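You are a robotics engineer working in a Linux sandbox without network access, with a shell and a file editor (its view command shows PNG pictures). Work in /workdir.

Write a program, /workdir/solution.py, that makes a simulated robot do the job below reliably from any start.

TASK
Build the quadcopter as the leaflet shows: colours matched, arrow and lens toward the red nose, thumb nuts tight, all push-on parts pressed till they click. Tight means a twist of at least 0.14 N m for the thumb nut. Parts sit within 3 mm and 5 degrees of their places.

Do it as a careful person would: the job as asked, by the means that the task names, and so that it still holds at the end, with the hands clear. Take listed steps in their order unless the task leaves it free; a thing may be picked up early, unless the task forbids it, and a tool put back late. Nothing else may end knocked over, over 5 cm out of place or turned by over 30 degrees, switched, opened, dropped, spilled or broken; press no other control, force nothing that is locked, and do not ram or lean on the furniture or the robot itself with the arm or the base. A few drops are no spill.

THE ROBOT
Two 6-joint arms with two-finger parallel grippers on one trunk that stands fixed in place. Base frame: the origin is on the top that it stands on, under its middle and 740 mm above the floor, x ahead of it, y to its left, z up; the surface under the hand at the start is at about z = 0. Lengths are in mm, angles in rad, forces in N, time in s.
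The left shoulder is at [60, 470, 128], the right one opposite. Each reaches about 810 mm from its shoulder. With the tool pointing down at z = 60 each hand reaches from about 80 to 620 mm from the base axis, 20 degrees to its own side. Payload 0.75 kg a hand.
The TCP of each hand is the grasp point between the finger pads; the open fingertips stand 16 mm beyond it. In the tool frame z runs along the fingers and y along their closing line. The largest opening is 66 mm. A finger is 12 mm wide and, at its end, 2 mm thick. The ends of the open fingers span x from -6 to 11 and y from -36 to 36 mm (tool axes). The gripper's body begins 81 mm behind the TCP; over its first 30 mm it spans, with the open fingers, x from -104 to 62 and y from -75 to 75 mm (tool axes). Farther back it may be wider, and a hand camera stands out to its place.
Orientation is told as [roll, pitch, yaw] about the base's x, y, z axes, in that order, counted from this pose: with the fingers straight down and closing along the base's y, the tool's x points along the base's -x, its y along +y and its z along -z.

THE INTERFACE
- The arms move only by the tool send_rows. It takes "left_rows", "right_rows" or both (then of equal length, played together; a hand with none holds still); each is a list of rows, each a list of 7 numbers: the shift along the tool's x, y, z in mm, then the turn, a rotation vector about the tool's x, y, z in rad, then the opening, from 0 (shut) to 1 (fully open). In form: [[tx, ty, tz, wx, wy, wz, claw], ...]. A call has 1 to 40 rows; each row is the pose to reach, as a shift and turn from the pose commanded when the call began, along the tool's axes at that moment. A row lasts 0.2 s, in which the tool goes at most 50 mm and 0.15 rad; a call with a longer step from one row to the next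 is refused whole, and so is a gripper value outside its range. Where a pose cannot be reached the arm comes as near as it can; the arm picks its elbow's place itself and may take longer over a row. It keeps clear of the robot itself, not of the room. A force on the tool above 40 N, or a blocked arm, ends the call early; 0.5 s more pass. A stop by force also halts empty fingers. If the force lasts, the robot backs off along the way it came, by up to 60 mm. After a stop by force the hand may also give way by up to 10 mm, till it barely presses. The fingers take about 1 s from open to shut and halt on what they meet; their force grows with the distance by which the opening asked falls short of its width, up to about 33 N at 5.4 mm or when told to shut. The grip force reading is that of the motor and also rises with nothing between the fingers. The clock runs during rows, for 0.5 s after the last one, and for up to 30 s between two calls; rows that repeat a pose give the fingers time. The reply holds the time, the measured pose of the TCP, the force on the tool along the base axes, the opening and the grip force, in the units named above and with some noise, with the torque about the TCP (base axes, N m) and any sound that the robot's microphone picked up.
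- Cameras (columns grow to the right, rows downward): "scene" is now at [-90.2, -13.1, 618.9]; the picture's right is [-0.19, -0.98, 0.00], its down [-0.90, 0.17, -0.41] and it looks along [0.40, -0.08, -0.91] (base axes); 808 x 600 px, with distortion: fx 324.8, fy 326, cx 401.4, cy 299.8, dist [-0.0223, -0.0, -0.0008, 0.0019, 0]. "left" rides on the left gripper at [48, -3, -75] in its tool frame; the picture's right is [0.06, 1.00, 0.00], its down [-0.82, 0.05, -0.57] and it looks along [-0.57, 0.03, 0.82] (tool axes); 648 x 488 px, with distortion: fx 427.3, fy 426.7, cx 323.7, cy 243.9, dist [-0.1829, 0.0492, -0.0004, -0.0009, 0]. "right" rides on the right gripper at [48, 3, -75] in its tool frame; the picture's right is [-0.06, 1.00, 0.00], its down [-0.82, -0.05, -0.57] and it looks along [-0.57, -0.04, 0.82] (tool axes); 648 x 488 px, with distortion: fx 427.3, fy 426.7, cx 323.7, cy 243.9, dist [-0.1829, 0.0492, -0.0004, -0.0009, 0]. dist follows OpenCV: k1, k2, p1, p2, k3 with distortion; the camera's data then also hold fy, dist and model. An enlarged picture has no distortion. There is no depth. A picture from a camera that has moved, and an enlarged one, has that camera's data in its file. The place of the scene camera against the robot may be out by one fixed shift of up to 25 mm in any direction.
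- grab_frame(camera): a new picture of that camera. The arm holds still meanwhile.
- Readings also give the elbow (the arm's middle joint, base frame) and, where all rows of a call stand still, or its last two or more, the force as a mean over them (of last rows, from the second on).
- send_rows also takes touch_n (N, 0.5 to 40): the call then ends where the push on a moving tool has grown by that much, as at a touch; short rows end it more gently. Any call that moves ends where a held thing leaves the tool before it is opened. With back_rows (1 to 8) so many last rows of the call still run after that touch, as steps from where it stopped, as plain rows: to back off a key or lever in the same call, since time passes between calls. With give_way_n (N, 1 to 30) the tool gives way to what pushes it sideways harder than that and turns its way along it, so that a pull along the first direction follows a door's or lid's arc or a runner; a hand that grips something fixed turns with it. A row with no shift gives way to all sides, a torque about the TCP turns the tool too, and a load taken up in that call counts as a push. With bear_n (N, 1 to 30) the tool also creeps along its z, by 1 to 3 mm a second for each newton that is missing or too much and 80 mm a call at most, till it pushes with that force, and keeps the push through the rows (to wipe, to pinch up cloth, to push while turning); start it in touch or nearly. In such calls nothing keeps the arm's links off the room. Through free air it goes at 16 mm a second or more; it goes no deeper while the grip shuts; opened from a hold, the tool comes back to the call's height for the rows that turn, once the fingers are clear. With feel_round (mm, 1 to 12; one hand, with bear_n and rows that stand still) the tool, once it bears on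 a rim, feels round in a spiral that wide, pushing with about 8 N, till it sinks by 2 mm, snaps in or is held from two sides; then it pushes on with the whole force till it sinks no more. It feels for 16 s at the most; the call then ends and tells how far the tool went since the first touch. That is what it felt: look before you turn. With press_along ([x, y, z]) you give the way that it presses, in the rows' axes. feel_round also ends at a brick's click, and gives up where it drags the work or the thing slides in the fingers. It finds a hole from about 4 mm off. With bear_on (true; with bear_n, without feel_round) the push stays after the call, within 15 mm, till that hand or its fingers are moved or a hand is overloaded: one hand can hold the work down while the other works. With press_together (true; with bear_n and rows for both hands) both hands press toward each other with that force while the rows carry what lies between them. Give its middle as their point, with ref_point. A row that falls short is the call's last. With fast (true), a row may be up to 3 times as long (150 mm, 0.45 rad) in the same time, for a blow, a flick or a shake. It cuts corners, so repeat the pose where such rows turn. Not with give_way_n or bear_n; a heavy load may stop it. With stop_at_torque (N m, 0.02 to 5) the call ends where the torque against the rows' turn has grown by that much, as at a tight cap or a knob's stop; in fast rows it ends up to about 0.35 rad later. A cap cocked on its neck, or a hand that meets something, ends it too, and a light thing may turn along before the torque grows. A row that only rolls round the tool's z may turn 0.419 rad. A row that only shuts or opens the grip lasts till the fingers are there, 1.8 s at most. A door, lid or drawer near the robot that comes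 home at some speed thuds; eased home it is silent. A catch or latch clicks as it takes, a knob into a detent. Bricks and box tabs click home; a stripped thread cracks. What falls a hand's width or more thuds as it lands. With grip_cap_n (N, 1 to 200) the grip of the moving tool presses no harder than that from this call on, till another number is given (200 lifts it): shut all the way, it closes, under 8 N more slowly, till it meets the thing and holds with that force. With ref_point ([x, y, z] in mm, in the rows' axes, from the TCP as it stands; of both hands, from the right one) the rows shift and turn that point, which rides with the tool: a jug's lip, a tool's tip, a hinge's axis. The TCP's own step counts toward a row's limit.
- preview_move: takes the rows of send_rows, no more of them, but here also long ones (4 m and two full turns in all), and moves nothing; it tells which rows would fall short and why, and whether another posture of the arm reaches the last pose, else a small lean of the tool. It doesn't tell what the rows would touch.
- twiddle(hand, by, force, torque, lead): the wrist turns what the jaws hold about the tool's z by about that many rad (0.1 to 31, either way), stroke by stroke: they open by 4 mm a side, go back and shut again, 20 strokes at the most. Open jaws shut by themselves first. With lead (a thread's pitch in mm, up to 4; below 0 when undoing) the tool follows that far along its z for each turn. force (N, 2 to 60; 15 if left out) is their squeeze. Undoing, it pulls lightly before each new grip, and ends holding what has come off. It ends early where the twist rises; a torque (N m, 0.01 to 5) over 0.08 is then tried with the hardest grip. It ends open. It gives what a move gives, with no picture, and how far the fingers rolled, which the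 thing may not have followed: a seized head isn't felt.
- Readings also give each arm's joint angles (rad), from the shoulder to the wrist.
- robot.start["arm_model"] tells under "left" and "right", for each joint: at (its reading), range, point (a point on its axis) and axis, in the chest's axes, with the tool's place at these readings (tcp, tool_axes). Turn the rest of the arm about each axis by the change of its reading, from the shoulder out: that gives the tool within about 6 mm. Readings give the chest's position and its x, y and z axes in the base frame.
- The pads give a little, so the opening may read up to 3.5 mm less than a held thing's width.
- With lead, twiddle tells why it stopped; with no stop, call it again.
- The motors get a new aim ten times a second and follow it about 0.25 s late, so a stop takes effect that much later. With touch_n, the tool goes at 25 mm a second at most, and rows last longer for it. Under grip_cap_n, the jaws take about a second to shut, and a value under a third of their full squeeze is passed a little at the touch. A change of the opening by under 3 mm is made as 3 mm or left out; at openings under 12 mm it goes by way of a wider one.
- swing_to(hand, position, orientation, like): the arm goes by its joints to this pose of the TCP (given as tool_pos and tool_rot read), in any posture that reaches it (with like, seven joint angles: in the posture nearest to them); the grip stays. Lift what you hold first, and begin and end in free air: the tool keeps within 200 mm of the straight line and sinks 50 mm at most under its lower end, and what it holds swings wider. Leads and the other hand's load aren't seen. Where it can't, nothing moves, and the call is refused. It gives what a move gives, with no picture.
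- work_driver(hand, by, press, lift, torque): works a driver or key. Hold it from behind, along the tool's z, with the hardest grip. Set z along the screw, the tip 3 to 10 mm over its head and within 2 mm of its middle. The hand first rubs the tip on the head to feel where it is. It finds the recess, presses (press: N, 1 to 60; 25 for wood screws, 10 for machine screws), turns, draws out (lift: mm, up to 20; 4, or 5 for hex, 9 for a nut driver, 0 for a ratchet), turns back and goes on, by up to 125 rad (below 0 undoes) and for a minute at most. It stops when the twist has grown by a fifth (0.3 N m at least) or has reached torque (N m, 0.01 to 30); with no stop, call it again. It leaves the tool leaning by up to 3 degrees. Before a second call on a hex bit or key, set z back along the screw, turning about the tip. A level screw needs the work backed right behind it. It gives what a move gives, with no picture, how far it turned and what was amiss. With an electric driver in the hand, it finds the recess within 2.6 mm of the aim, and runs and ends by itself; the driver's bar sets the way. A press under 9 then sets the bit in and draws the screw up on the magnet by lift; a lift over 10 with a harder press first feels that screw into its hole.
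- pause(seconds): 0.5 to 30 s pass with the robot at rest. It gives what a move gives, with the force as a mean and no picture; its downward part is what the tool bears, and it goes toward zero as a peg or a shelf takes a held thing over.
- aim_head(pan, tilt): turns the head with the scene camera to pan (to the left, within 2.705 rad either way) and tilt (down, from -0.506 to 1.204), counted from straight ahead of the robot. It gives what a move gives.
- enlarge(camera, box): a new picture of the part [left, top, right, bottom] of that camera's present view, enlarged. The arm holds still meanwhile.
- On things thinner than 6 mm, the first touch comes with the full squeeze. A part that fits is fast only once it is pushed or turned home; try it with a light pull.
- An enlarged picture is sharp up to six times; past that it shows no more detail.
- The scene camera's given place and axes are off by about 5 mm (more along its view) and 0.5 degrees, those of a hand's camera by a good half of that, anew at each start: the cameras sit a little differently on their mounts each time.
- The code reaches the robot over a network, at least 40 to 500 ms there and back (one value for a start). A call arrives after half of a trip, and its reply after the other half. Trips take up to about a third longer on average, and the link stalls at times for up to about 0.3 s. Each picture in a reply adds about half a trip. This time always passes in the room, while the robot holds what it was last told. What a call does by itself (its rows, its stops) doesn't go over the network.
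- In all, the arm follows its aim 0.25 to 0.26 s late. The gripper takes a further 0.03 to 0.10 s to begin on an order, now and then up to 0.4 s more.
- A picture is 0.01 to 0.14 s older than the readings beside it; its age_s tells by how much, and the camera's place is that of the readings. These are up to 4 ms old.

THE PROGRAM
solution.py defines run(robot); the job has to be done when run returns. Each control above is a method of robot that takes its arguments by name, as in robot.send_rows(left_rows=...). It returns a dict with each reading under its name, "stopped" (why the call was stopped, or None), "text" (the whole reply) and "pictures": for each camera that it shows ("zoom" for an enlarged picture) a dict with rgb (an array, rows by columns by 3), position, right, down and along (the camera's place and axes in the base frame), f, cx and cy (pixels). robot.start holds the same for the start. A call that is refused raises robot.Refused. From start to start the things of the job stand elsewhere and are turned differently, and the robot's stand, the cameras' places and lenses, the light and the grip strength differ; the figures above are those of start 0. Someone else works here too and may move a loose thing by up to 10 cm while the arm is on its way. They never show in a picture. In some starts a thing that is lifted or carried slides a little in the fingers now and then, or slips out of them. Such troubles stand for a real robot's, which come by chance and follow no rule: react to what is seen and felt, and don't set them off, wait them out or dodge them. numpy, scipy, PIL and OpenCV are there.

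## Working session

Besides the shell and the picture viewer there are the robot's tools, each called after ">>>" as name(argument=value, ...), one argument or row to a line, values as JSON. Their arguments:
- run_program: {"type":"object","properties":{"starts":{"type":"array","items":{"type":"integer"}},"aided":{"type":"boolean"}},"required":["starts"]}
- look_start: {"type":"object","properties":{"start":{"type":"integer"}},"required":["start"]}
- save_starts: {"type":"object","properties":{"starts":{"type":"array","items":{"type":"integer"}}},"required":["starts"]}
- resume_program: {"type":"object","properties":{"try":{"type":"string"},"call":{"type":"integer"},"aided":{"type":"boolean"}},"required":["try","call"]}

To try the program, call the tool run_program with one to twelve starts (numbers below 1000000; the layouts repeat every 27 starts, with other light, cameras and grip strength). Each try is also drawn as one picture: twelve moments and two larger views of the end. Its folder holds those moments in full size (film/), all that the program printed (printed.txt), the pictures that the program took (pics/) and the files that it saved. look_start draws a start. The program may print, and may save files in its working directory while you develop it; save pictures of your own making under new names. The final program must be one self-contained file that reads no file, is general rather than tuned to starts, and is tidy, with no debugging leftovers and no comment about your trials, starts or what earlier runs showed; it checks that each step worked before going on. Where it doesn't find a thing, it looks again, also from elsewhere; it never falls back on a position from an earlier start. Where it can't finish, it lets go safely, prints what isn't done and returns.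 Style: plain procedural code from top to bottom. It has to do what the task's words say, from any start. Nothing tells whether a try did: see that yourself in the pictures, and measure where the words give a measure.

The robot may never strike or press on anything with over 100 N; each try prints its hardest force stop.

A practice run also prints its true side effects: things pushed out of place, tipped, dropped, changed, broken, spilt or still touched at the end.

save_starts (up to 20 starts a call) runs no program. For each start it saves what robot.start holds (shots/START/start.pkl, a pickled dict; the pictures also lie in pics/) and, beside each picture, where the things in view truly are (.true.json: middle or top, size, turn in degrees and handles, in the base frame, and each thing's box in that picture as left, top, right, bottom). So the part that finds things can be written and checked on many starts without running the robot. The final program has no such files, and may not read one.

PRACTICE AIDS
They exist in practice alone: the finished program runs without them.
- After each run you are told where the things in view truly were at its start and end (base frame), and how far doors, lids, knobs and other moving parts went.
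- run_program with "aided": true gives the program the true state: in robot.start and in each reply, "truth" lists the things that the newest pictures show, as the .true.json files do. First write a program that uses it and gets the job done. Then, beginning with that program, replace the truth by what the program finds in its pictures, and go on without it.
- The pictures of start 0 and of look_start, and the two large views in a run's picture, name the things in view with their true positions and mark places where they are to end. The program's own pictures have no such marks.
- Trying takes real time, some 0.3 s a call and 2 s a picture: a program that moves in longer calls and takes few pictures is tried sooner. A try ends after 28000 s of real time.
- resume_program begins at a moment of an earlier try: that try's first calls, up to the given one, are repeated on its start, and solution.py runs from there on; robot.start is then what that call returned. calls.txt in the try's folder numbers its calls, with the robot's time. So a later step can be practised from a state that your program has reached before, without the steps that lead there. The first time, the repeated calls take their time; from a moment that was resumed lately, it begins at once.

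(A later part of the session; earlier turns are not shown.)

```bash
cd /workdir/dev; sed -n 1,520p src.py
```

```text
"""Builds the quadcopter of the leaflet with two arms, guided by the hand cameras.

Poses are 4 x 4 matrices, lengths are in mm. Every part is modelled as a few convex solids whose
outlines are fitted to the pictures; the same fits teach how far the arms lie off their readings.
"""
from itertools import product

import cv2
import numpy as np
from scipy.ndimage import gaussian_filter1d
from scipy.spatial import ConvexHull
from scipy.spatial.transform import Rotation

PI = np.pi
UP = np.array([0.0, 0.0, 1.0])
HANDS = ("left", "right")
inv = np.linalg.inv
norm = np.linalg.norm


# ---------------------------------------------------------------- poses

def shift(x, y=0.0, z=0.0):
    pose = np.eye(4)
    pose[:3, 3] = x if np.ndim(x) else (x, y, z)
    return pose


def turn(x, y=0.0, z=0.0):
    pose = np.eye(4)
    pose[:3, :3] = cv2.Rodrigues(np.array(x if np.ndim(x) else (x, y, z), float))[0]
    return pose


def turn_of(pose):
    return Rotation.from_matrix(pose[:3, :3]).as_rotvec()


def apply(pose, points):
    return np.asarray(points, float) @ pose[:3, :3].T + pose[:3, 3]


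def nudged(pose, step):
    """The pose shifted by step[:3] and turned about its own origin by step[3:], in base axes."""
    out = turn(step[3:]) @ pose
    out[:3, 3] = pose[:3, 3] + step[:3]
    return out


def gap(pose, goal):
    """The step that nudges pose into goal."""
    return np.r_[goal[:3, 3] - pose[:3, 3], turn_of(goal @ inv(pose))]


def yaw_of(pose):
    return np.arctan2(pose[1, 0] - pose[0, 1], pose[0, 0] + pose[1, 1])


def wrapped(angle, period=2 * PI):
    return (angle + period / 2) % period - period / 2


def unit(vectors):
    return vectors / np.maximum(norm(vectors, axis=-1, keepdims=True), 1e-9)


def level(vector):
    return unit(vector * (1, 1, 0))


# ---------------------------------------------------------------- shapes

def solid(points, colour):
    """A convex solid: its corners, face planes and edges (two ends and two face normals each)."""
    points = np.array(points, float)
    hull = ConvexHull(points)
    planes, face = np.unique(np.round(hull.equations, 4) + 0.0, axis=0, return_inverse=True)
    edges = [np.r_[points[tri[k - 1]], points[tri[k - 2]], hull.equations[i, :3], hull.equations[j, :3]]
             for i, tri in enumerate(hull.simplices) for k, j in enumerate(hull.neighbors[i])
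             if j > i and face[i] != face[j]]
    middle = (points.min(0) + points.max(0)) / 2
    return dict(points=points, planes=planes, edges=np.array(edges), colour=colour,
                middle=middle, radius=norm(points - middle, axis=1).max())


def depth_in(solids, points):
    """How deep the deepest of the points lies in the solids; negative: about how far outside."""
    return max(-(points @ s["planes"][:, :3].T + s["planes"][:, 3]).max(1).min() for s in solids)


def block(x0, x1, y0, y1, z0, z1, bevel=0.0):
    low, high = np.array([x0, y0, z0], float), np.array([x1, y1, z1], float)
    signs = np.array([(i, j, k) for i in (-1, 1) for j in (-1, 1) for k in (-1, 1)])
    return np.vstack([(low + high) / 2 + signs * ((high - low) / 2 - bevel * (1 - axis)) for axis in np.eye(3)])


def lathe(profile, x=0.0, y=0.0, sides=20):
    angles = np.arange(sides) * 2 * PI / sides
    return np.array([(x + r * np.cos(a), y + r * np.sin(a), z) for r, z in profile for a in angles])


def drum(r, z0, z1, x=0.0, y=0.0, bevel=0.0):
    return lathe([(r - bevel, z0), (r, z0 + bevel), (r, z1 - bevel), (r - bevel, z1)], x, y)


def slab(corners, z0, z1):
    return np.array([(x, s * y, z) for x, y in corners for s in (-1, 1) for z in (z0, z1)])


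# ---------------------------------------------------------------- colours

MAT_RGB = np.array([126.0, 150.0, 123.0])
# hue and its tolerance (degrees), range of saturation, range of brightness
HUES = dict(orange=(-33, 20, 0.11, 1, 25, 300), red=(-2, 15, 0.15, 1, 25, 300), yellow=(-70, 22, 0.11, 1, 40, 300),
            purple=(64, 30, 0.07, 1, 20, 300), blue=(122, 25, 0.10, 1, 20, 300), green=(-146, 25, 0.15, 1, 20, 300),
            mat=(-130, 32, 0.045, 0.16, 45, 300), black=(0, 999, -1, 0.12, -50, 78), grey=(0, 75, -1, 0.12, 60, 300),
            white=(0, 999, -1, 0.07, 150, 300))
DARK = ["black", "finger"]


def ramp(value, width):
    return np.clip(0.5 + value / width, 0, 1)


def likeness(rgb, colour):
    """How well (0 to 1) white-balanced pixels match a named colour."""
    hue, tolerance, sat_low, sat_high, dim, bright = HUES[colour]
    total = rgb.sum(-1)
    u, v = (rgb[..., 0] - rgb[..., 1]) / (total + 30), (rgb[..., 2] - rgb[..., 1]) / (total + 30)
    sat = np.hypot(u, v)
    like = ramp(tolerance - np.abs(wrapped(np.degrees(np.arctan2(v, u)) - hue, 360)), 12)
    if colour == "grey":
        like = ramp(u + v + 0.06, 0.05)
    return (like * ramp(sat - sat_low, 0.04) * ramp(sat_high - sat, 0.04)
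            * ramp(total / 3 - dim, 24) * ramp(bright - total / 3, 24))


def white_balance(rgb):
    """Gains that bring the mat in a picture to its usual colour."""
    pixels = rgb[::4, ::4].reshape(-1, 3)
    red, green, blue = pixels.T
    mat = pixels[(green > 60) & (green > 1.03 * red) & (green < 1.45 * red) & (green > 1.07 * blue) & (green < 1.6 * blue)]
    return (MAT_RGB / np.median(mat, 0) if len(mat) > 200 else np.ones(3)).astype(np.float32)


# ---------------------------------------------------------------- seeing

def picture(raw):
    """A camera picture with its lens data."""
    rgb = raw["rgb"].astype(np.float32)
    return dict(rgb=rgb, f=raw["f"], fy=raw.get("fy", raw["f"]), cx=raw["cx"], cy=raw["cy"],
                dist=np.array(raw.get("dist", np.zeros(5)), float), gain=white_balance(rgb))


def to_pixels(pic, rays):
    """Pixel positions of rays given as (x / z, y / z) in the camera's frame."""
    x, y = rays[..., 0], rays[..., 1]
    k1, k2, p1, p2, _ = pic["dist"]
    r2 = x * x + y * y
    radial = 1 + r2 * (k1 + r2 * k2)
    return np.stack([pic["cx"] + pic["f"] * (x * radial + 2 * p1 * x * y + p2 * (r2 + 2 * x * x)),
                     pic["cy"] + pic["fy"] * (y * radial + 2 * p2 * x * y + p1 * (r2 + 2 * y * y))], -1)


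def to_rays(pic, pixels):
    lens = np.array([[pic["f"], 0, pic["cx"]], [0, pic["fy"], pic["cy"]], [0, 0, 1]])
    return cv2.undistortPoints(np.array(pixels, float).reshape(-1, 1, 2), lens, pic["dist"]).reshape(-1, 2)


def in_frame(pic, pixels, margin):
    rows, cols = pic["rgb"].shape[:2]
    return ((pixels > margin) & (pixels < (cols - 1 - margin, rows - 1 - margin))).all(-1)


def first_hits(things, rays):
    """Depth and running number of the first solid on each ray; things are (solids, pose in the camera)."""
    depth, which, number = np.full(len(rays), np.inf), np.full(len(rays), -1), 0
    rays = np.c_[rays, np.ones(len(rays))]
    square = (rays * rays).sum(1)
    for solids, pose in things:
        eye, ways = inv(pose)[:3, 3], rays @ pose[:3, :3]
        for s in solids:
            to_middle = s["middle"] - eye
            near = np.flatnonzero(to_middle @ to_middle - (ways @ to_middle) ** 2 / square < s["radius"] ** 2)
            if len(near):
                slope = ways[near] @ s["planes"][:, :3].T
                t = -(s["planes"][:, :3] @ eye + s["planes"][:, 3]) / np.where(slope == 0, 1e-12, slope)
                enter, leave = np.where(slope < 0, t, 0).max(1), np.where(slope < 0, np.inf, t).min(1)
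                hit = (enter < leave) & (enter < depth[near])
                depth[near[hit]], which[near[hit]] = enter[hit], number
            number += 1
    return depth, which


def outline(pic, solids, pose, others=(), step=5.0):
    """Visible points on the solids' outlines, about step pixels apart; poses are in the camera's frame."""
    eye = inv(pose)[:3, 3]
    edges = np.vstack([s["edges"] for s in solids])
    owner = np.repeat(np.arange(len(solids)), [len(s["edges"]) for s in solids])
    sight = edges[:, :3] - eye
    rim = ((sight * edges[:, 6:9]).sum(1) > 0) != ((sight * edges[:, 9:]).sum(1) > 0)
    a, b = apply(pose, edges[:, :3]), apply(pose, edges[:, 3:6])
    rim &= (a[:, 2] > 8) & (b[:, 2] > 8)
    edges, owner, a, b = edges[rim], owner[rim], a[rim], b[rim]
    along = b[:, :2] / b[:, 2:] - a[:, :2] / a[:, 2:]
    length = np.minimum(norm(along, axis=1) * pic["f"], 1500)
    ends = np.cumsum(length)
    marks = np.arange(step / 2, length.sum(), step)
    i = np.searchsorted(ends, marks)
    points = edges[i, 3:6] + (edges[i, :3] - edges[i, 3:6]) * ((ends[i] - marks) / length[i])[:, None]
    seen = apply(pose, points)
    rays, owner = seen[:, :2] / seen[:, 2:], owner[i]
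    normals = unit(along[i, ::-1] * (1, -1))
    centres = apply(pose, [s["points"].mean(0) for s in solids])[owner]
    outward = (normals * (seen[:, 2:] * rays - centres[:, :2] + rays * (centres[:, 2:] - seen[:, 2:]))).sum(1)
    normals *= np.sign(outward)[:, None]
    keep = in_frame(pic, to_pixels(pic, rays), 4) & (norm(rays, axis=1) < 1.3)
    points, rays, normals, owner, depth = points[keep], rays[keep], normals[keep], owner[keep], seen[keep, 2]
    things = [(solids, pose), *others]
    colours = np.array([s["colour"] for group, _ in things for s in group] + ["mat"])
    hit_depth, hit = first_hits(things, np.vstack([rays + normals * d / pic["f"] for d in (-0.7, 2.0)]))
    inner, outer = colours[hit].reshape(2, -1)
    keep = (hit[:len(rays)] == owner) & (inner != outer) & (hit_depth[len(rays):] > depth * (1 - 8 / pic["f"]) - 1)
    keep &= (inner != "vague") & (inner != "side") & (outer != "vague") & ~(np.isin(inner, DARK) & np.isin(outer, DARK))
    return dict(points=points[keep], rays=rays[keep], normals=normals[keep], owner=owner[keep],
                inner=inner[keep], outer=outer[keep])


def edge_candidates(pic, rim, reach):
    """Up to four likely edges across each outline point: their offsets in pixels and their merits."""
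    offsets = np.arange(-reach - 4, reach + 5)
    line = rim["rays"][:, None] + rim["normals"][:, None] * offsets[:, None] / pic["f"]
    sideways = rim["normals"][:, None, ::-1] * (1, -1) / pic["f"]
    profile = 0
    for k in (-1.2, 0, 1.2):
        pixels = to_pixels(pic, line + k * sideways).astype(np.float32)
        profile = profile + cv2.remap(pic["rgb"], pixels, None, cv2.INTER_CUBIC, borderMode=cv2.BORDER_REPLICATE) / 3
    slope = norm(gaussian_filter1d(profile, 0.9, axis=1, order=1), axis=2)
    inner, outer = np.ones((2, *slope.shape))
    for colour in set(rim["inner"]) & set(HUES):
        rows = rim["inner"] == colour
        like = likeness(profile[rows] * pic["gain"], colour)
        inner[rows] = 0.08 + 0.92 * like
        outer[rows] = 1 - 0.92 * like
    for colour in set(rim["outer"]) & set(HUES):
        rows = rim["outer"] == colour
        like = likeness(profile[rows] * pic["gain"], colour)
        outer[rows] *= 0.4 + 0.6 * like
        inner[rows] *= 1 - 0.6 * like * ~np.isin(rim["inner"][rows], ["steel"])[:, None]
    before, here, after = slope[:, 3:-5], slope[:, 4:-4], slope[:, 5:-3]
    merit = ((here >= before) & (here > after)) * here ** 2 / (here ** 2 + 6.0 ** 2)
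    merit = merit * np.maximum(inner[:, 1:-7], inner[:, 2:-6]) * np.maximum(outer[:, 7:-1], outer[:, 6:-2])
    merit *= np.sqrt(here / np.maximum(cv2.dilate(here, np.ones((1, 9))), 1e-6))
    place = offsets[4:-4] + np.clip((after - before) / (2 * (2 * here - before - after) + 1e-6), -0.5, 0.5)
    best = np.argsort(-merit, axis=1)[:, :4]
    return np.take_along_axis(place, best, 1), np.take_along_axis(merit, best, 1)


def edge_slopes(view, pose, points, normals, focal):
    """The outline points' rays, their pixels per mm, and how a nudge of the pose moves them across their edges."""
    seen = apply(view @ pose, points)
    rays, scale = seen[:, :2] / seen[:, 2:], focal / seen[:, 2]
    pull = (np.c_[normals, -(normals * rays).sum(1)] * scale[:, None]) @ view[:3, :3]
    return rays, scale, np.c_[pull, np.cross(points @ pose[:3, :3].T, pull)]


def fit(pics, camera, solids, pose, spread, others=(), reaches=(14, 6, 3), axes=None, prior=None):
    """Moves pose till the solids' outlines lie on the pictures' edges.

    spread tells how far (mm, rad, along axes) the pose may be from prior. Returns the pose, the share of
    the outline that was found, the number of outline points and the information matrix of the pictures.
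    """
    prior = pose if prior is None else prior
    basis = np.kron(np.eye(2), np.eye(3) if axes is None else axes[:3, :3])
    stiffness = basis @ np.diag(1 / np.square(spread)) @ basis.T
    view = inv(camera)
    others = [(group, view @ place) for group, place in others]
    for reach in reaches:
        columns = []
        for pic in pics:
            rim = outline(pic, solids, view @ pose, others, 7.0 if reach > 6 else 4.0)
            if len(rim["rays"]):
                columns.append((rim["points"], rim["rays"], rim["normals"], np.full(len(rim["rays"]), pic["f"]),
                                np.isin(rim["inner"], list(HUES)), *edge_candidates(pic, rim, reach)))
        if sum(len(c[0]) for c in columns) < 8:
            return pose, 0.0, 0, np.zeros((6, 6))
        points, rays, normals, focal, coloured, places, merits = (np.concatenate(c) for c in zip(*columns))
        for width in np.geomspace(reach * 0.7, max(reach * 0.2, 0.8), 5):
            now, scale, slopes = edge_slopes(view, pose, points, normals, focal)
            misses = places - (((now - rays) * normals).sum(1) * focal)[:, None]
            weights = merits / (1 + misses ** 2 / (width ** 2 + (0.12 * scale[:, None]) ** 2)) ** 2
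            best = weights.argmax(1)[:, None]
            miss, found = np.take_along_axis(misses, best, 1)[:, 0], np.take_along_axis(weights, best, 1)[:, 0]
            weight = found / (0.16 + (0.08 * scale) ** 2 + 0.1 * width ** 2) * min(1, 60 / len(points))
            information = slopes.T * weight @ slopes
            pose = nudged(pose, np.linalg.solve(information + stiffness,
                                                slopes.T * weight @ miss + stiffness @ gap(pose, prior)))
    return pose, float(np.average(np.minimum(found * 2, 1), weights=0.2 + coloured)), len(found), information


# ---------------------------------------------------------------- the arms

SHOULDER = dict(left=np.array([60.0, 470.0, 128.0]), right=np.array([60.0, -470.0, 128.0]))
UPPER_ARM, FOREARM, WRIST_TO_TCP = np.array([59.55, 0.0, 300.0]), 300.0, 200.0
FINGERS_DOWN = np.diag([-1.0, 1.0, -1.0, 1.0])
JOINT_AXES = np.array([UP, (0, 1, 0), (0, 1, 0), UP, (0, 1, 0), UP])
JOINT_LOW = np.array([-3.05, -1.81, 0.04, -3.05, -1.83, -3.05])
JOINT_HIGH = np.array([3.05, 1.22, 3.10, 3.05, 2.19, 3.05])


def links(hand, joints):
    """The frames after each of the six joints, and then the tool's."""
    offsets = (SHOULDER[hand], (0, 0, 0), UPPER_ARM, FOREARM * UP, (0, 0, 0), (0, 0, 0))
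    frames = [np.eye(4)]
    for offset, axis, angle in zip(offsets, JOINT_AXES, joints):
        frames.append(frames[-1] @ shift(offset) @ turn(axis * angle))
    return frames[1:] + [frames[-1] @ shift(0, 0, WRIST_TO_TCP)]


def jacobian(hand, joints):
    frames = links(hand, joints)
    axes = np.array([frame[:3, :3] @ axis for frame, axis in zip(frames, JOINT_AXES)])
    return np.c_[np.cross(axes, [frames[6][:3, 3] - frame[:3, 3] for frame in frames[:6]]), axes].T


def joints_for(hand, tool):
    """The joint angles (elbow up) that put the tool there; the arm stretched out if it is too far."""
    x, y, z = tool[:3, 3] - WRIST_TO_TCP * tool[:3, 2] - SHOULDER[hand]
    upper, span = norm(UPPER_ARM), norm((x, y, z))
    bend = np.arccos(np.clip((span ** 2 - upper ** 2 - FOREARM ** 2) / (2 * upper * FOREARM), -1, 1))
    lean = np.arctan2(np.hypot(x, y), z) - np.arctan2(FOREARM * np.sin(bend), upper + FOREARM * np.cos(bend))
    waist, crank = np.arctan2(y, x), np.arctan2(UPPER_ARM[0], UPPER_ARM[2])
    w = (turn(0, 0, waist) @ turn(0, lean + bend, 0)).T @ tool
    return np.array([waist, lean - crank, bend + crank, np.arctan2(w[1, 2], w[0, 2]),
                     np.arccos(np.clip(w[2, 2], -1, 1)), np.arctan2(w[2, 1], -w[2, 0])])


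def lever(offset):
    """Carries a small shift and turn over to a point at this offset."""
    matrix = np.eye(6)
    matrix[:3, 3:] = np.cross(offset, np.eye(3))
    return matrix


def weight_levers(hand, joints):
    """The levers (in 100 mm) by which the hand's weight turns each joint."""
    return -(lever(-120 * links(hand, joints)[6][:3, 2]) @ jacobian(hand, joints))[2] / 100


# ---------------------------------------------------------------- the parts

STUD_CIRCLE, MOTOR_REACH, DECK_TOP = 48.0, 62.0, 21.0
CORNERS = [turn(0, 0, PI / 4 + k * PI / 2) for k in range(4)]
TRAYS = dict(controller=0.0, canopy=0.0, battery=-50.0, camera=47.0, antenna=-85.0)
CORNER_COLOURS = ("purple", "orange", "purple", "orange")
FINGER = [(9.25, -0.06, 15.75), (9.25, 1.49, 15.75), (-0.78, -0.06, 15.75), (-0.78, 1.49, 15.75),
          (19.5, 5.7, -40.8), (19.5, 29.7, -40.8), (-28.7, 7.75, -60.8), (-28.7, 60, -60.8)]


def lobe(x0, x1, r, z0, z1):
    angles = np.arange(4) * PI / 6
    return slab([(x0, r), *zip(x1 + r * np.cos(angles), r * np.sin(angles))], z0, z1)


def rounded(x0, x1, y, corner, z0, z1):
    return slab([(x + side * corner * a, y - corner * b) for x, side in ((x0, 1), (x1, -1))
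                 for a, b in ((0, 1), (0.3, 0.3), (1, 0))], z0, z1)


def fingers(opening, colour="finger"):
    return [solid([(x, side * (opening / 2 + y), z) for x, y, z in FINGER], colour) for side in (-1, 1)]


def body_shape(_):
    shape = [(slab([(29.8, 14), (14, 29.8), (-29.8, 14), (-14, 29.8)], 2.75, 8), "black"),
             (slab([(30.5, 12.8), (61.9, 12.8), (81.7, 0.01)], 3.5, 7.4), "red"), (drum(15, 0, 2.75), "vague")]
    for corner, colour in zip(CORNERS, CORNER_COLOURS):
        shape += [(apply(corner, points), name) for points, name in (
            (lobe(20, STUD_CIRCLE, 14, 3, 7.6), "black"),
            (block(33, 55, 9.4, 12.45, 8, 12, 0.6), colour), (block(33, 55, -12.45, -9.4, 8, 12, 0.6), colour),
            (lathe([(2.5, 8), (2.5, 27.8), (1.7, 28.8)], STUD_CIRCLE), "steel"))]
    return shape


def arm_shape(colour):
    x = MOTOR_REACH
    return [(block(-10, x, -9.05, 9.05, 0, 9.05, 0.5), colour), (drum(14.2, 0, 9.05, x, 0, 0.5), colour),
            (drum(5, -8, 0, x, 0, 0.5), colour), (drum(11, 9.05, 13.1, x), "vague"),
            (drum(12.95, 13.1, 28.2, x, 0, 1.05), "black"), (lathe([(2.5, 28.2), (2.5, 34.5), (1.5, 36.2)], x), "steel"),
            (drum(3.08, 9.05, 9.07), "hole"), (block(20, x - 11, -2.6, 2.6, 9.05, 10.2), "vague")]


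def deck_shape(_):
    shape = []
    for z0, z1, colour in ((3.6, 3.85, "grey"), (0, 3.6, "side")):
        shape += [(rounded(-74, 60, 22, 6, z0, z1), colour), (block(-22, 22, -28, 28, z0, z1), colour),
                  (lobe(50, 85, 10, z0, z1) * (-1, 1, 1), colour)]
        shape += [(apply(corner, lobe(20, STUD_CIRCLE, 10, z0, z1)), colour) for corner in CORNERS]
    shape += [(apply(corner, drum(3.12, 3.85, 4, STUD_CIRCLE)), "hole") for corner in CORNERS]
    for kind, length, width, top in (("controller", 17.9, 17.9, 8), ("camera", 12.9, 12.9, 8), ("battery", 22.9, 17.9, 14)):
        for k, (out, half) in enumerate([(length, width - 2.5), (width, length)] * 2):
            wall = shift(TRAYS[kind]) @ turn(0, 0, k * PI / 2)
            shape += [(apply(wall, block(out - 1.5, out, -half, half, 3.85, top - 0.05)), "side"),
                      (apply(wall, block(out - 1.5, out, -half, half, top - 0.05, top)), "top")]
    return shape + [(lathe([(2.5, 3.85), (2.5, 10.6), (1.3, 12.4)], TRAYS["antenna"]), "yellow")]


def nut_shape(_):
    return [(drum(7, 0, 3), "side"), (drum(9.75, 3, 13), "steel"),
            (drum(9.63, 13, 13.02), "top"), (drum(2.9, 13.02, 13.04), "hole")]


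def controller_shape(_):
    return [(block(-15, 15, -15, 15, 0, 8.8, 1), "black"), (block(-15, 15, -15, 15, 8.8, 13.2, 0.5), "green"),
            (slab([(12, 0.01), (2, 8.1)], 13.2, 13.3), "white"), (slab([(-8, 3), (2, 3)], 13.2, 13.3), "white")]


def canopy_shape(_):
    return [(np.vstack([rounded(-half, half, half, 3, z0, z1)
                        for half, z0, z1 in ((21, 0, 15.5), (17.6, 21, 21), (10.25, 24.2, 24.2))]), "yellow")]


def battery_shape(_):
    return [(block(-20, 20, -15, 15, 0, 26, 2), "blue")]


def camera_shape(_):
    lens = lathe([(6.4, 10), (6.4, 17.7), (4.8, 19.2)])
    return [(block(-10, 10, -10, 10, 0, 22, 1.2), "red"), (apply(shift(0, 0, 14) @ turn(0, PI / 2, 0), lens), "black")]


def antenna_shape(_):
    return [(drum(7.93, 0, 8.9, bevel=0.5), "black"), (drum(7.93, 8.9, 15.9, bevel=1.2), "black"),
            (drum(2.1, 15.9, 36.3), "black"), (drum(6.83, 36.3, 46, bevel=1.1), "black")]


def propeller_shape(colour):
    twist = turn(0.36 if colour == "orange" else -0.36, 0, 0)
    blade = apply(shift(0, 0, 5.6) @ twist, slab([(6, 1.85), (14, 6.45), (27, 7.9), (41, 6.25), (50, 2.5)], -0.5, 0.5))
    hub = lathe([(7.45, 0), (7.45, 10.85), (6.9, 14.3), (4.75, 16.9), (0.5, 17.75)])
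    return [(hub, colour), (blade, colour), (blade * (-1, -1, 1), colour)]


SHAPES = dict(body=body_shape, arm=arm_shape, deck=deck_shape, nut=nut_shape, controller=controller_shape,
              canopy=canopy_shape, battery=battery_shape, camera=camera_shape, antenna=antenna_shape,
              propeller=propeller_shape)
# kind, the colour that it is looked for by, how many there are
KIT = [("body", "red", 1), ("arm", "orange", 2), ("arm", "purple", 2), ("deck", "grey", 1), ("nut", "top", 4),
       ("controller", "green", 1), ("canopy", "yellow", 1), ("battery", "blue", 1), ("camera", "red", 1),
       ("antenna", "black", 1), ("propeller", "orange", 2), ("propeller", "purple", 2)]
# the turn about its z after which a part looks the same, where that is not a full one
SYMMETRY = dict(nut=0, antenna=0, canopy=PI / 2, battery=PI, propeller=PI)
# the tilts at which a part rests on the table, the upright one first
TILTS = dict(arm=[-0.1], antenna=[0.0, PI / 2 + 0.035])


def resting(solids, tilt):
    """The pose of a part that lies on the table at this tilt, with its middle over the origin."""
    points = apply(tilt, np.vstack([s["points"] for s in solids]))
    return shift(-(points.min(0) + points.max(0)) * (0.5, 0.5, 0) - UP * points[:, 2].min()) @ tilt


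def name_of(part):
    return (part["colour"] + " ") * (part["kind"] in ("arm", "propeller")) + part["kind"]


def middle_of(part):
    return apply(part["pose"], part["middle"])


def top_of(part):
    return max(s["points"][:, 2].max() for s in part["solids"])


def bulk(solids):
    points = np.vstack([s["points"] for s in solids])
    middle = (points.min(0) + points.max(0)) / 2
    return dict(solids=solids, middle=middle, radius=norm(points - middle, axis=1).max())


def new_part(kind, colour):
    solids = [solid(points, name) for points, name in SHAPES[kind](colour)]
    rests = [resting(solids, turn(0, tilt, 0)) for tilt in TILTS.get(kind, [0.0])]
    return dict(kind=kind, colour=colour, rests=rests, rest=rests[-1], place="table", pose=None, merit=0.0, failed=[],
                last=np.array([250.0, 0, 0]), sought=False, **bulk(solids))


# ---------------------------------------------------------------- searching a picture

def silhouette(things, lens, size):
    """Paints solids, the highest last; gives the running number of the solid at each pixel, or -1."""
    canvas = np.full(size, -1, np.int16)
    for number, (points, _) in sorted(enumerate(things), key=lambda thing: thing[1][1]):
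        cv2.fillConvexPoly(canvas, cv2.convexHull(np.round(lens(points) * 16).astype(np.int32)), number, cv2.LINE_8, 4)
    return canvas


def hidden_pixels(pic, things):
    """Where in the picture the things, given in the camera's frame, block the view."""
    mask = np.zeros(pic["rgb"].shape[:2], np.float32)
    rows, cols = np.mgrid[0:mask.shape[0]:4, 0:mask.shape[1]:4]
    hit = first_hits(things, to_rays(pic, np.c_[cols.ravel(), rows.ravel()]))[1] >= 0
    mask[::4, ::4] = hit.reshape(rows.shape)
    return cv2.dilate(mask, np.ones((11, 11)))


def colour_maps(rgb, colours):
    """For each colour, how well the pixels agree with it, from -1 to 1."""
    mat = likeness(rgb, "mat")
    plain = dict(hole=likeness(rgb, "black"), vague=0.5 + 0 * mat, side=0.7 - 0.4 * mat, steel=0.7 - 0.4 * mat)
    return {c: 2 * (likeness(rgb, c) if c in HUES else plain.get(c, 1 - mat)).astype(np.float32) - 1 for c in colours}


def scan(shot, part, poses, reach):
    """Tries the poses, each shifted by up to reach mm; gives (score, pose) pairs, the best first."""
    pic, camera = shot["pics"][0], shot["camera"]
    centres = np.array([apply(pose, part["middle"]) for pose in poses])
    centre = centres.mean(0)
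    along = unit(centre - camera[:3, 3])
    right = unit(np.cross(camera[:3, 1], along))
```

```bash
cd /workdir/dev; sed -n 520,1000p src.py
```

```text
    right = unit(np.cross(camera[:3, 1], along))
    view = shift(camera[:3, 3])
    view[:3, :3] = np.c_[right, np.cross(along, right), along]
    distance = norm(centre - camera[:3, 3])
    grain = max(part["radius"] / 22, 0.7 * distance / pic["f"])
    half = int((1.15 * part["radius"] + norm(centres - centre, axis=1).max()) / grain) + 4
    slack = int(reach / grain) + 1
    rows, cols = np.mgrid[-half - slack:half + slack + 1, -half - slack:half + slack + 1] * grain
    rays = np.dstack([cols, rows, distance + 0 * rows]) @ (camera[:3, :3].T @ view[:3, :3]).T
    rays = np.clip(rays[..., :2] / np.maximum(rays[..., 2:], 1), -1.3, 1.3)
    pixels = to_pixels(pic, rays).astype(np.float32)
    rgb = cv2.remap(pic["rgb"], pixels, None, cv2.INTER_LINEAR) * pic["gain"]
    known = 1 - cv2.remap(shot["hidden"], pixels, None, cv2.INTER_LINEAR, borderValue=1)
    colours = [s["colour"] for s in part["solids"]]
    maps = {c: m * known for c, m in colour_maps(rgb, {*colours, "mat"}).items()}
    to_view, results = inv(view), []

    def lens(points):
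        seen = apply(to_view, points)
        return seen[:, :2] / seen[:, 2:] * distance / grain + half

    for pose in poses:
        placed = [apply(pose, s["points"]) for s in part["solids"]]
        canvas = silhouette([(p, p[:, 2].max()) for p in placed], lens, (2 * half + 1,) * 2)
        inside = (canvas >= 0).astype(np.float32)
        masks = {c: np.isin(canvas, [i for i, name in enumerate(colours) if name == c]).astype(np.float32)
                 for c in set(colours)}
        masks["mat"] = cv2.dilate(inside, np.ones((7, 7))) - inside
        weights = {c: np.sqrt(m.sum()) * (c != "vague") for c, m in masks.items()}
        score = sum(cv2.matchTemplate(maps[c], masks[c], cv2.TM_CCORR) / weight
                    for c, weight in weights.items() if weight) / sum(weights.values())
        row, col = np.unravel_index(score.argmax(), score.shape)
        ray = view[:3, :3] @ ((col - slack) * grain, (row - slack) * grain, distance)
        moved = camera[:3, 3] + ray * (centre[2] - camera[2, 3]) / ray[2] - centre
        results.append((float(score.max()), shift(moved) @ pose))
    return sorted(results, key=lambda result: -result[0])


def all_turns(part, spot, rest):
    """The part resting over the spot, turned every way that looks different."""
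    period = SYMMETRY.get(part["kind"], 2 * PI) if rest[2, 2] ** 2 > 0.8 else 2 * PI
    return [shift(spot[0], spot[1]) @ turn(0, 0, yaw) @ rest for yaw in np.arange(0, period + 0.01, PI / 12)[:-1 if period else 1]]


def blobs(shot, colour):
    """Patches of a colour that lie on the mat: their places on the table and their areas."""
    pic, camera = shot["pics"][0], shot["camera"]
    small = cv2.resize(pic["rgb"], None, fx=0.5, fy=0.5, interpolation=cv2.INTER_AREA) * pic["gain"]
    free = shot["hidden"][::2, ::2] == 0
    if "mat" not in shot:
        shot["mat"] = (likeness(small, "mat") > 0.5) & free
    mask = ((colour_maps(small, [colour])[colour] > 0) & free).astype(np.uint8)
    count, labels, stats, middles = cv2.connectedComponentsWithStats(cv2.morphologyEx(mask, cv2.MORPH_CLOSE, np.ones((3, 3))))
    found = []
    for k in np.flatnonzero(stats[1:, 4] > 5) + 1:
        ray = np.r_[to_rays(pic, middles[k] * 2 + 0.5)[0], 1]
        way = camera[:3, :3] @ ray
        depth = (12 - camera[2, 3]) / min(way[2], -0.01)
        spot, area = camera[:3, 3] + way * depth, stats[k, 4] * (2 * depth / pic["f"]) ** 2
        if -60 < spot[0] < 760 and abs(spot[1]) < 760 and 50 < area < 15000:
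            blob = (labels == k).astype(np.uint8)
            around = (cv2.dilate(blob, np.ones((3, 3)), iterations=int(4 * pic["f"] / depth) + 1) > blob) & free
            if shot["mat"][around].sum() > 0.25 * around.sum():
                found.append((spot, area))
    return found


# the area in mm2 that a part shows of the colour it is looked for by
AREAS = dict(body=(300, 1800), arm=(250, 3000), deck=(1500, 15000), nut=(50, 700), controller=(200, 1600),
             canopy=(500, 4000), battery=(400, 3500), camera=(150, 1400), antenna=(80, 1200), propeller=(200, 2200))


def sightings(shot, part):
    """Everything in the picture that looks like the part: (score, pose) pairs, the best first."""
    low, high = AREAS[part["kind"]]
    found = []
    for spot, area in blobs(shot, part["colour"]):
        if low < area < high:
            anchor = apply(part["rest"], (52, 0, 0)) * (1, 1, 0) if part["kind"] == "body" else np.zeros(3)
            poses = [pose for rest in part["rests"] for pose in all_turns(part, spot, shift(-anchor) @ rest)]
            found.append(scan(shot, part, poses, 0.5 * part["radius"] + 4)[0])
    found.sort(key=lambda result: -result[0])
    return [(score, pose) for k, (score, pose) in enumerate(found)
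            if all(norm(apply(pose, part["middle"]) - apply(other, part["middle"])) > 15 for _, other in found[:k])]


# ---------------------------------------------------------------- the map

# An arm's error terms, with their usual values and spreads: six joint offsets, the sag of four joints,
# the fingers' place on the wrist, the stand's place, and a remainder that holds near one posture only.
ERROR_USUAL = np.r_[0, 0.003, 0, 0, 0, 0, 0, 0.001, 0.02, 0, -0.6, 0, -0.4, 0, 0, 0, 0, 1.3, 0, 0, np.zeros(6)]
ERROR_SPREAD = np.r_[0.012, 0.008, 0.006, 0.035, 0.028, 0.02, 0.001, 0.001, 0.04, 0.005,
                     0.4, 0.3, 1.2, 0.003, 0.003, 5, 2.5, 1.2, 0.003, 0.007, [0.6] * 3, [0.003] * 3]
TERMS = dict(left=np.arange(26), right=np.arange(26, 52))


def tool_reading(w, hand):
    pose = shift(w["reply"][hand + "_tool_pos"])
    pose[:3, :3] = Rotation.from_euler("xyz", w["reply"][hand + "_tool_rot"]).as_matrix()
    return pose @ FINGERS_DOWN


def joint_reading(w, hand):
    return joints_for(hand, tool_reading(w, hand))


def fading(w, hand, joints):
    return np.exp(-norm((joints - w["looked"][hand]) * (1, 1, 1, 1, 1, 0.3)) / 0.7)


def true_tool(w, hand, joints=None):
    """Where the tool truly is when the joints read so."""
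    joints = joint_reading(w, hand) if joints is None else joints
    terms = w["error"][TERMS[hand]]
    sag = np.r_[0, terms[6:10] * weight_levers(hand, joints)[1:5], 0]
    tool = links(hand, joints + terms[:6] + sag)[6] @ nudged(np.eye(4), np.r_[terms[10:15], 0])
    stand = lever(tool[:3, 3] - SHOULDER[hand])[:, :5]
    return nudged(tool, stand @ terms[15:20] + fading(w, hand, joints) * terms[20:])


def error_slopes(hand, joints):
    """How the true tool pose changes with each error term."""
    slopes, tool = jacobian(hand, joints), links(hand, joints)[6]
    return np.c_[slopes, (slopes * weight_levers(hand, joints))[:, 1:5], np.kron(np.eye(2), tool[:3, :3])[:, :5],
                 lever(tool[:3, 3] - SHOULDER[hand])[:, :5], np.eye(6)]


def reading_for(w, hand, tool):
    """What the arm reads when the tool is truly there."""
    reading = tool
    for _ in range(4):
        joints = joints_for(hand, reading)
        reading = tool @ inv(true_tool(w, hand, joints)) @ links(hand, joints)[6]
    return reading


def doubt(w, part, spread):
    """Loosens the map's hold on a part by this spread (mm, rad)."""
    w["cov"][part["slot"], part["slot"]] += np.square(spread)


def put_on_map(w, part, pose, spread=(50, 50, 0.15, 0.003, 0.003, 0.5)):
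    """Enters a part as resting on the table about there."""
    part["rest"] = max(part["rests"], key=lambda rest: rest[2, :3] @ pose[2, :3])
    middle = apply(pose, part["middle"])
    flat = turn(0, 0, yaw_of(pose @ inv(part["rest"]))) @ part["rest"]
    part["pose"] = shift((middle - apply(flat, part["middle"])) * (1, 1, 0)) @ flat
    w["cov"][part["slot"]] = w["cov"][:, part["slot"]] = 0
    doubt(w, part, spread)


def lying(w, *but):
    """The parts known to lie on the table, the drone among them."""
    return [part for part in w["parts"] if part["pose"] is not None and not any(part is other for other in but)]


def surprise(w, shot, part, seen):
    """A sighting's departure from the map, the slopes of that departure, and its covariance."""
    slopes = np.zeros((6, len(w["cov"])))
    slopes[:, part["slot"]] = np.eye(6)
    slopes[:, TERMS[shot["hand"]]] = (-lever(part["pose"][:3, 3] - shot["tool"][:3, 3])
                                      @ error_slopes(shot["hand"], shot["joints"]))
    return gap(part["pose"], seen), slopes, slopes @ w["cov"] @ slopes.T


def learn(w, shot, part, seen, information):
    """Folds a sighting into the map and the arm's error terms, unless it fits neither."""
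    sight = apply(seen, part["middle"]) - shot["camera"][:3, 3]
    noise = np.diag(np.square([0.1] * 3 + [0.002 + 0.1 / part["radius"]] * 3))
    noise[:3, :3] += np.outer(sight, sight) * (0.002 + 0.1 / part["radius"]) ** 2
    miss, slopes, cov = surprise(w, shot, part, seen)
    weight = np.linalg.solve(np.eye(6) + information @ (noise + cov), information)
    if miss @ weight @ miss > 60:
        return False
    gain = w["cov"] @ slopes.T @ weight / max(1, miss @ weight @ miss / 15)
    step = gain @ miss
    w["cov"] = w["cov"] - gain @ slopes @ w["cov"]
    w["cov"] = (w["cov"] + w["cov"].T) / 2
    w["error"] += step[:len(w["error"])]
    for other in lying(w):
        other["pose"] = nudged(other["pose"], step[other["slot"]])
    shot["tool"] = true_tool(w, shot["hand"], shot["joints"])
    shot["camera"] = shot["tool"] @ w["mount"][shot["hand"]]
    return True


# ---------------------------------------------------------------- looking

def camera_pose(raw):
    pose = shift(raw["position"])
    pose[:3, :3] = Rotation.from_matrix(np.array([raw["right"], raw["down"], raw["along"]]).T).as_matrix()
    return pose


def find_mount(w, hand, raw):
    """The camera's true place on the tool, from the fingers in its picture; None if they aren't made out."""
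    given = inv(camera_pose(raw)) @ tool_reading(w, hand)
    tool, quality, _, _ = fit([picture(raw)], np.eye(4), fingers(w["reply"][hand + "_opening"], "black"), given,
                              [3, 3, 3, 0.004, 0.004, 0.004], reaches=(40, 25, 14, 6, 3))
    return inv(tool), quality


def take_shot(w, hand, zoom_on=None, span=45.0):
    """A picture by the hand's camera and, if a point is given, an enlarged one of the span around it."""
    joints = joint_reading(w, hand)
    fade, remainder = fading(w, hand, joints), TERMS[hand][20:]
    w["error"][remainder] *= fade
    w["cov"][remainder] *= fade
    w["cov"][:, remainder] *= fade
    w["cov"][remainder, remainder] += (1.02 - fade ** 2) * ERROR_SPREAD[20:] ** 2
    w["looked"][hand] = joints
    tool = true_tool(w, hand)
    pic = picture(w["robot"].grab_frame(camera=hand)["pictures"][hand])
    jaws = fingers(w["reply"][hand + "_opening"])
    shot = dict(hand=hand, joints=joints, tool=tool, camera=tool @ w["mount"][hand], pics=[pic], jaws=jaws)
    back, held = inv(w["mount"][hand]), w["held"][hand]
    shot["hidden"] = hidden_pixels(pic, [(jaws, back)] + ([(held["solids"], back @ held["grip"])] if held else []))
    if zoom_on is not None:
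        seen = apply(inv(shot["camera"]), zoom_on)
        size = np.array(pic["rgb"].shape[1::-1])
        half = size * min(0.5, span * pic["f"] / seen[2] / size[1])
        middle = np.clip(to_pixels(pic, seen[:2] / seen[2]), half, size - half)
        box = [int(edge) for edge in (*(middle - half), *(middle + half))]
        shot["pics"].append(dict(picture(w["robot"].enlarge(camera=hand, box=box)["pictures"]["zoom"]), gain=pic["gain"]))
    return shot


def in_the_way(w, shot, part, pose):
    """The things that may hide the part at this pose or stand behind it, as (solids, pose) pairs."""
    things = [(shot["jaws"], shot["tool"])]
    held = w["held"][shot["hand"]]
    if held is not None and held is not part:
        things.append((held["solids"], shot["tool"] @ held["grip"]))
    return things + [(other["solids"], other["pose"]) for other in lying(w, part)
                     if norm(other["pose"][:2, 3] - pose[:2, 3]) < other["radius"] + part["radius"] + 40]


def in_view(shot, point, margin=15):
    seen = apply(inv(shot["camera"]), point)
    if seen[2] < 20 or norm(seen[:2]) > 1.2 * seen[2]:
        return False
    col, row = to_pixels(shot["pics"][0], seen[:2] / seen[2])
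    return in_frame(shot["pics"][0], np.array([col, row]), margin) and not shot["hidden"][int(row), int(col)]


def refine(w, shot, part, pose, spread=(8, 8, 5, 0.04, 0.04, 0.12)):
    """Fits a part's outline, starting from this pose; gives the pose, the fit's quality and its information."""
    others = in_the_way(w, shot, part, pose)
    courses = [(10, 5, 3)] + [(30, 20, 14, 8, 5, 3)] * (part is w["body"])
    found, quality, count, information = max((fit(shot["pics"][:1], shot["camera"], part["solids"], pose, spread, others, reaches)
                                              for reaches in courses), key=lambda result: result[1])
    if len(shot["pics"]) > 1:
        found, quality, count, information = fit(shot["pics"], shot["camera"], part["solids"], found, spread, others,
                                                 (6, 4), prior=pose)
    return found, quality * min(1, count / 20), information


def observe(w, shot, part, reach=0.0):
    """Checks that a part lies where the map has it, give or take reach mm, and improves the map by it."""
    pose = part["pose"]
    if reach:
        score, pose = scan(shot, part, [pose], reach)[0]
        if score < 0.25:
            return False
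    spread = np.hypot(3 * np.sqrt(np.diag(surprise(w, shot, part, pose)[2])), [2 + reach / 3] * 3 + [0.02] * 3)
    pose, quality, information = refine(w, shot, part, pose, spread)
    say('  observe', name_of(part), quality, deg(gap(part["pose"], pose)))  #D
    return quality > (0.22 if part is w["body"] else 0.35) and learn(w, shot, part, pose, information)


def best_match(w, shot, part, poses, reach, favoured=None):
    """Of these poses, each shifted by up to reach mm, the one that looks most like the part: merit, pose, information.

    A match that is turned like the favoured pose wins a close call.
    """
    results, matches = scan(shot, part, poses, reach), []
    for k, (score, pose) in enumerate(results):
        if len(matches) < 4 and score > 0.8 * results[0][0] and all(norm(gap(pose, other)[3:]) > 0.5 for _, other in results[:k]):
            closer = [nudged(pose, np.r_[0, 0, 0, 0, 0, yaw]) for yaw in (-0.13, -0.065, 0, 0.065, 0.13)]
            score, pose = scan(shot, part, closer, 0.15 * part["radius"] + 2)[0]
            pose, quality, information = refine(w, shot, part, pose)
            as_expected = favoured is not None and norm(gap(pose, favoured)[3:]) < 0.3
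            matches.append((score * quality * (1.2 if as_expected else 1), pose, information))
    say('  match', name_of(part), [(round(m[0], 2), int(np.degrees(yaw_of(m[1])))) for m in matches])  #D
    return max(matches, key=lambda match: match[0], default=(0.0, None, None))


def alike(part, other):
    return (part["kind"], part["colour"]) == (other["kind"], other["colour"])


def nearest_look(part, pose):
    """Of the poses in which the part looks as it does in this one, that nearest to its pose on the map."""
    period = SYMMETRY.get(part["kind"], 2 * PI)
    twist = yaw_of(inv(pose) @ part["pose"])
    return pose @ turn(0, 0, twist - wrapped(twist, period) if period else twist)


def part_of_another(part, pose, others):
    """Whether what looks like this part is rather a piece of a larger one."""
    return any(other["radius"] > part["radius"]
               and depth_in(other["solids"], apply(inv(other["pose"]) @ pose, [part["middle"]])) > -6 for other in others)


def blot_out(shot, part):
    """Hides a part that is accounted for, so that its neighbours stand out by themselves."""
    for s in part["solids"]:
        seen = apply(inv(shot["camera"]) @ part["pose"], s["points"])
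        pixels = to_pixels(shot["pics"][0], np.clip(seen[:, :2] / np.maximum(seen[:, 2:], 1), -1.3, 1.3))
        hull = cv2.convexHull(pixels.round().astype(np.int32))
        cv2.fillConvexPoly(shot["hidden"], hull, 1)
        cv2.polylines(shot["hidden"], [hull], True, 1, 3)


def likely_sightings(shot, part):
    """The sightings of a part that its outline bears out: (merit, pose in the camera, information), the best first."""
    found = []
    for score, pose in sightings(shot, part):
        if score > 0.3:
            pose, quality, _, information = fit(shot["pics"][:1], shot["camera"], part["solids"], pose,
                                                [15, 15, 15, 0.08, 0.08, 0.2], [(shot["jaws"], shot["tool"])], (10, 5, 3))
            if score * quality > (0.33 if part["kind"] == "nut" else 0.24):
                found.append((score * quality, inv(shot["camera"]) @ pose, information))
    return sorted(found, key=lambda sighting: -sighting[0])


def take_stock(w, shot):
    """Enters all that a picture shows of the loose parts into the map, the largest first."""
    loose = sorted((part for part in w["parts"] if part["place"] == "table" and not part.get("built")),
                   key=lambda part: -part["radius"])
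    matched = []
    if w["body"].get("built"):
        blot_out(shot, w["body"])
    for sample in [part for k, part in enumerate(loose) if not any(alike(part, other) for other in loose[:k])]:
        for merit, seen, information in likely_sightings(shot, sample):
            pose = shot["camera"] @ seen
            twins = [part for part in loose if alike(part, sample) and not any(part is other for other in matched)]
            if not twins or part_of_another(sample, pose, lying(w)):
                continue
            part = min(twins, key=lambda twin: np.inf if twin["pose"] is None else norm(twin["pose"][:2, 3] - pose[:2, 3]))
            if part["pose"] is None or not learn(w, shot, part, nearest_look(part, pose), information):
                if part["pose"] is None or norm(middle_of(part) - apply(pose, part["middle"])) > 18:
                    part = min(twins, key=lambda twin: twin["merit"])
                if merit < part["merit"]:
                    continue
                put_on_map(w, part, pose)
                learn(w, shot, part, pose, information)
            part["merit"] = max(part["merit"], merit)
            matched.append(part)
            blot_out(shot, part)
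    for part in lying(w):
        if part_of_another(part, part["pose"], matched) and not part.get("built"):
            part.update(pose=None, merit=0.0)


def new_world(robot):
    """All that is known at the start."""
    parts = [new_part(kind, colour) for kind, colour, count in KIT for _ in range(count)]
    for k, part in enumerate(parts):
        part["slot"] = 52 + 6 * k + np.arange(6)
    w = dict(robot=robot, reply=robot.start, parts=parts, body=parts[0], error=np.tile(ERROR_USUAL, 2),
             cov=np.diag(np.r_[ERROR_SPREAD, ERROR_SPREAD, np.zeros(6 * len(parts))] ** 2))
    w["body"]["bare"] = w["body"]["solids"]
    w["aim"] = {hand: tool_reading(w, hand) for hand in HANDS}
    w["looked"] = {hand: joint_reading(w, hand) for hand in HANDS}
    w["mount"] = {hand: find_mount(w, hand, robot.start["pictures"][hand])[0] for hand in HANDS}
    w["lens"] = {hand: picture(robot.start["pictures"][hand]) for hand in HANDS}
    w["claw"], w["held"] = dict.fromkeys(HANDS, 1.0), dict.fromkeys(HANDS)
    w.update(surveyed=False, site=None, snaps=0)
    w["free"] = np.zeros(LEAFLET_GRID.shape[:2], np.uint8)
    return w


# ---------------------------------------------------------------- moving

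FULL_OPENING, TRAVEL_HEIGHT = 66.0, 150.0
JOINT_STIFFNESS = np.array([43.0, 265.0, 227.0, 10.4, 37.0, 10.4])
TIP = np.array([3.5, 0.0, 16.0])


class Setback(Exception):
    """A step did not go as it should."""


def play(hand, joints):
    """By how much each joint trails its command: the middle and half the width of its friction band."""
    load = weight_levers(hand, joints)[1]
    return np.array([0, 10 - 5 * load, 2, 0, -5, 0]) / 1000, np.array([1.6, 4 + 1.65 * abs(load), 6, 3, 3.5, 1.6]) / 1000


def trailing(hand, joints, aims):
    """What the joints will read after these commands."""
    for aim in aims:
        wanted = joints_for(hand, aim)
        middle, half = play(hand, wanted)
        joints = np.clip(joints, wanted - middle - half, wanted - middle + half)
    return joints


def take_reply(w, hand, reply, reset):
    """Keeps a reply; reset tells that the robot has set its command to where the hand is."""
    w["reply"] = reply
    w["snaps"] += "snap" in reply["text"]
    if reset:
        joints = joint_reading(w, hand)
        w["aim"][hand] = links(hand, joints + play(hand, joints)[0])[6]
    return reply


def send(w, hand, aims, opening=None, free=True, **options):
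    """Sends the commanded poses as rows and tells whether they all ran; free: nothing should be in the way."""
    if opening is not None:
        w["claw"][hand] = float(np.clip(opening / FULL_OPENING, 0, 1))
    expected, back = trailing(hand, joint_reading(w, hand), aims), inv(w["aim"][hand])
    rows = [[*(back @ aim)[:3, 3].tolist(), *turn_of(back @ aim).tolist(), w["claw"][hand]] for aim in aims]
    reply = w["robot"].send_rows(**{hand + "_rows": rows}, **options)
    cut = bool(reply["stopped"]) or "out of reach" in reply["text"]
    w["aim"][hand] = aims[-1]
    take_reply(w, hand, reply, cut)
    if free and not cut:
        off = joint_reading(w, hand) - expected
        trust = 0.9 if norm(gap(inv(back), aims[-1])[:3]) > 20 else 0.5 / max(1, norm(jacobian(hand, expected)[:3] @ off) / 2.5)
        w["aim"][hand] = links(hand, joints_for(hand, aims[-1]) + trust * off)[6]
    dbg_reply(w, hand, reply, expected)  #D
    if w["held"][hand] and w["claw"][hand] == 0 and ("left the tool" in reply["text"] or reply[hand + "_opening"] < 3):
        raise Setback(f"the {name_of(w['held'][hand])} slipped out of the fingers")
    return not cut


def set_jaws(w, hand, opening, **options):
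    return send(w, hand, [w["aim"][hand]] * 2, opening, free=False, **options)


def leg(hand, start, end, straight):
    """Poses after start up to end, a row's step apart: along a straight line, or else joint by joint."""
    first, last, step = joints_for(hand, start), joints_for(hand, end), gap(start, end)
    for count in range(1, 200):
        poses = [nudged(start, step * t) if straight else links(hand, first + (last - first) * t)[6]
                 for t in np.linspace(0, 1, count + 1)]
        steps = np.array([gap(a, b) for a, b in zip(poses, poses[1:])])
        if norm(steps[:, :3], axis=1).max() < 42 and norm(steps[:, 3:], axis=1).max() < 0.13:
            break
    return poses[1:]


def follow(w, hand, aims, opening=None):
    for first in range(0, len(aims), 20):
        batch = aims[first:first + 20]
        if not send(w, hand, batch + batch[-1:], opening):
            raise Setback(f"the {hand} arm's move was cut short")


def aim_to_reach(w, hand, goal, joints):
    """The command that brings the joints from these readings to the tool's goal."""
    wanted = joints_for(hand, reading_for(w, hand, goal))
    middle, half = play(hand, wanted)
    return links(hand, wanted + middle + half * np.clip((wanted - joints) / 0.002, -1, 1))[6]


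def move_to(w, hand, goal, opening=None):
    """A short straight move to a true pose of the tool."""
    follow(w, hand, leg(hand, w["aim"][hand], aim_to_reach(w, hand, goal, joint_reading(w, hand)), True), opening)


def shifts_to(w, hand, point, places, twist=(0, 0, 0)):
    """Commands that turn the tool by twist and take its point through the places, friction allowed for."""
    aim, joints, aims = nudged(w["aim"][hand], np.r_[0, 0, 0, twist]), joint_reading(w, hand), []
    for place in places:
        tool, slopes = true_tool(w, hand, joints), jacobian(hand, joints)
        wanted = joints_for(hand, aim)
        middle, half = play(hand, wanted)
        to_joints, to_point = inv(jacobian(hand, wanted))[:, :3], (lever(tool[:3, :3] @ point) @ slopes)[:3]
        way, step = place - apply(tool, point), np.zeros(3)
        for _ in range(150):
            lag = wanted + to_joints @ step - middle - joints
            step += 0.3 * (way - to_point @ (lag - np.clip(lag, -half, half)))
        aim = shift(step * min(1, 45 / max(norm(step), 1e-6))) @ aim
        joints = trailing(hand, joints, [aim])
        aims.append(aim)
    return aims
```

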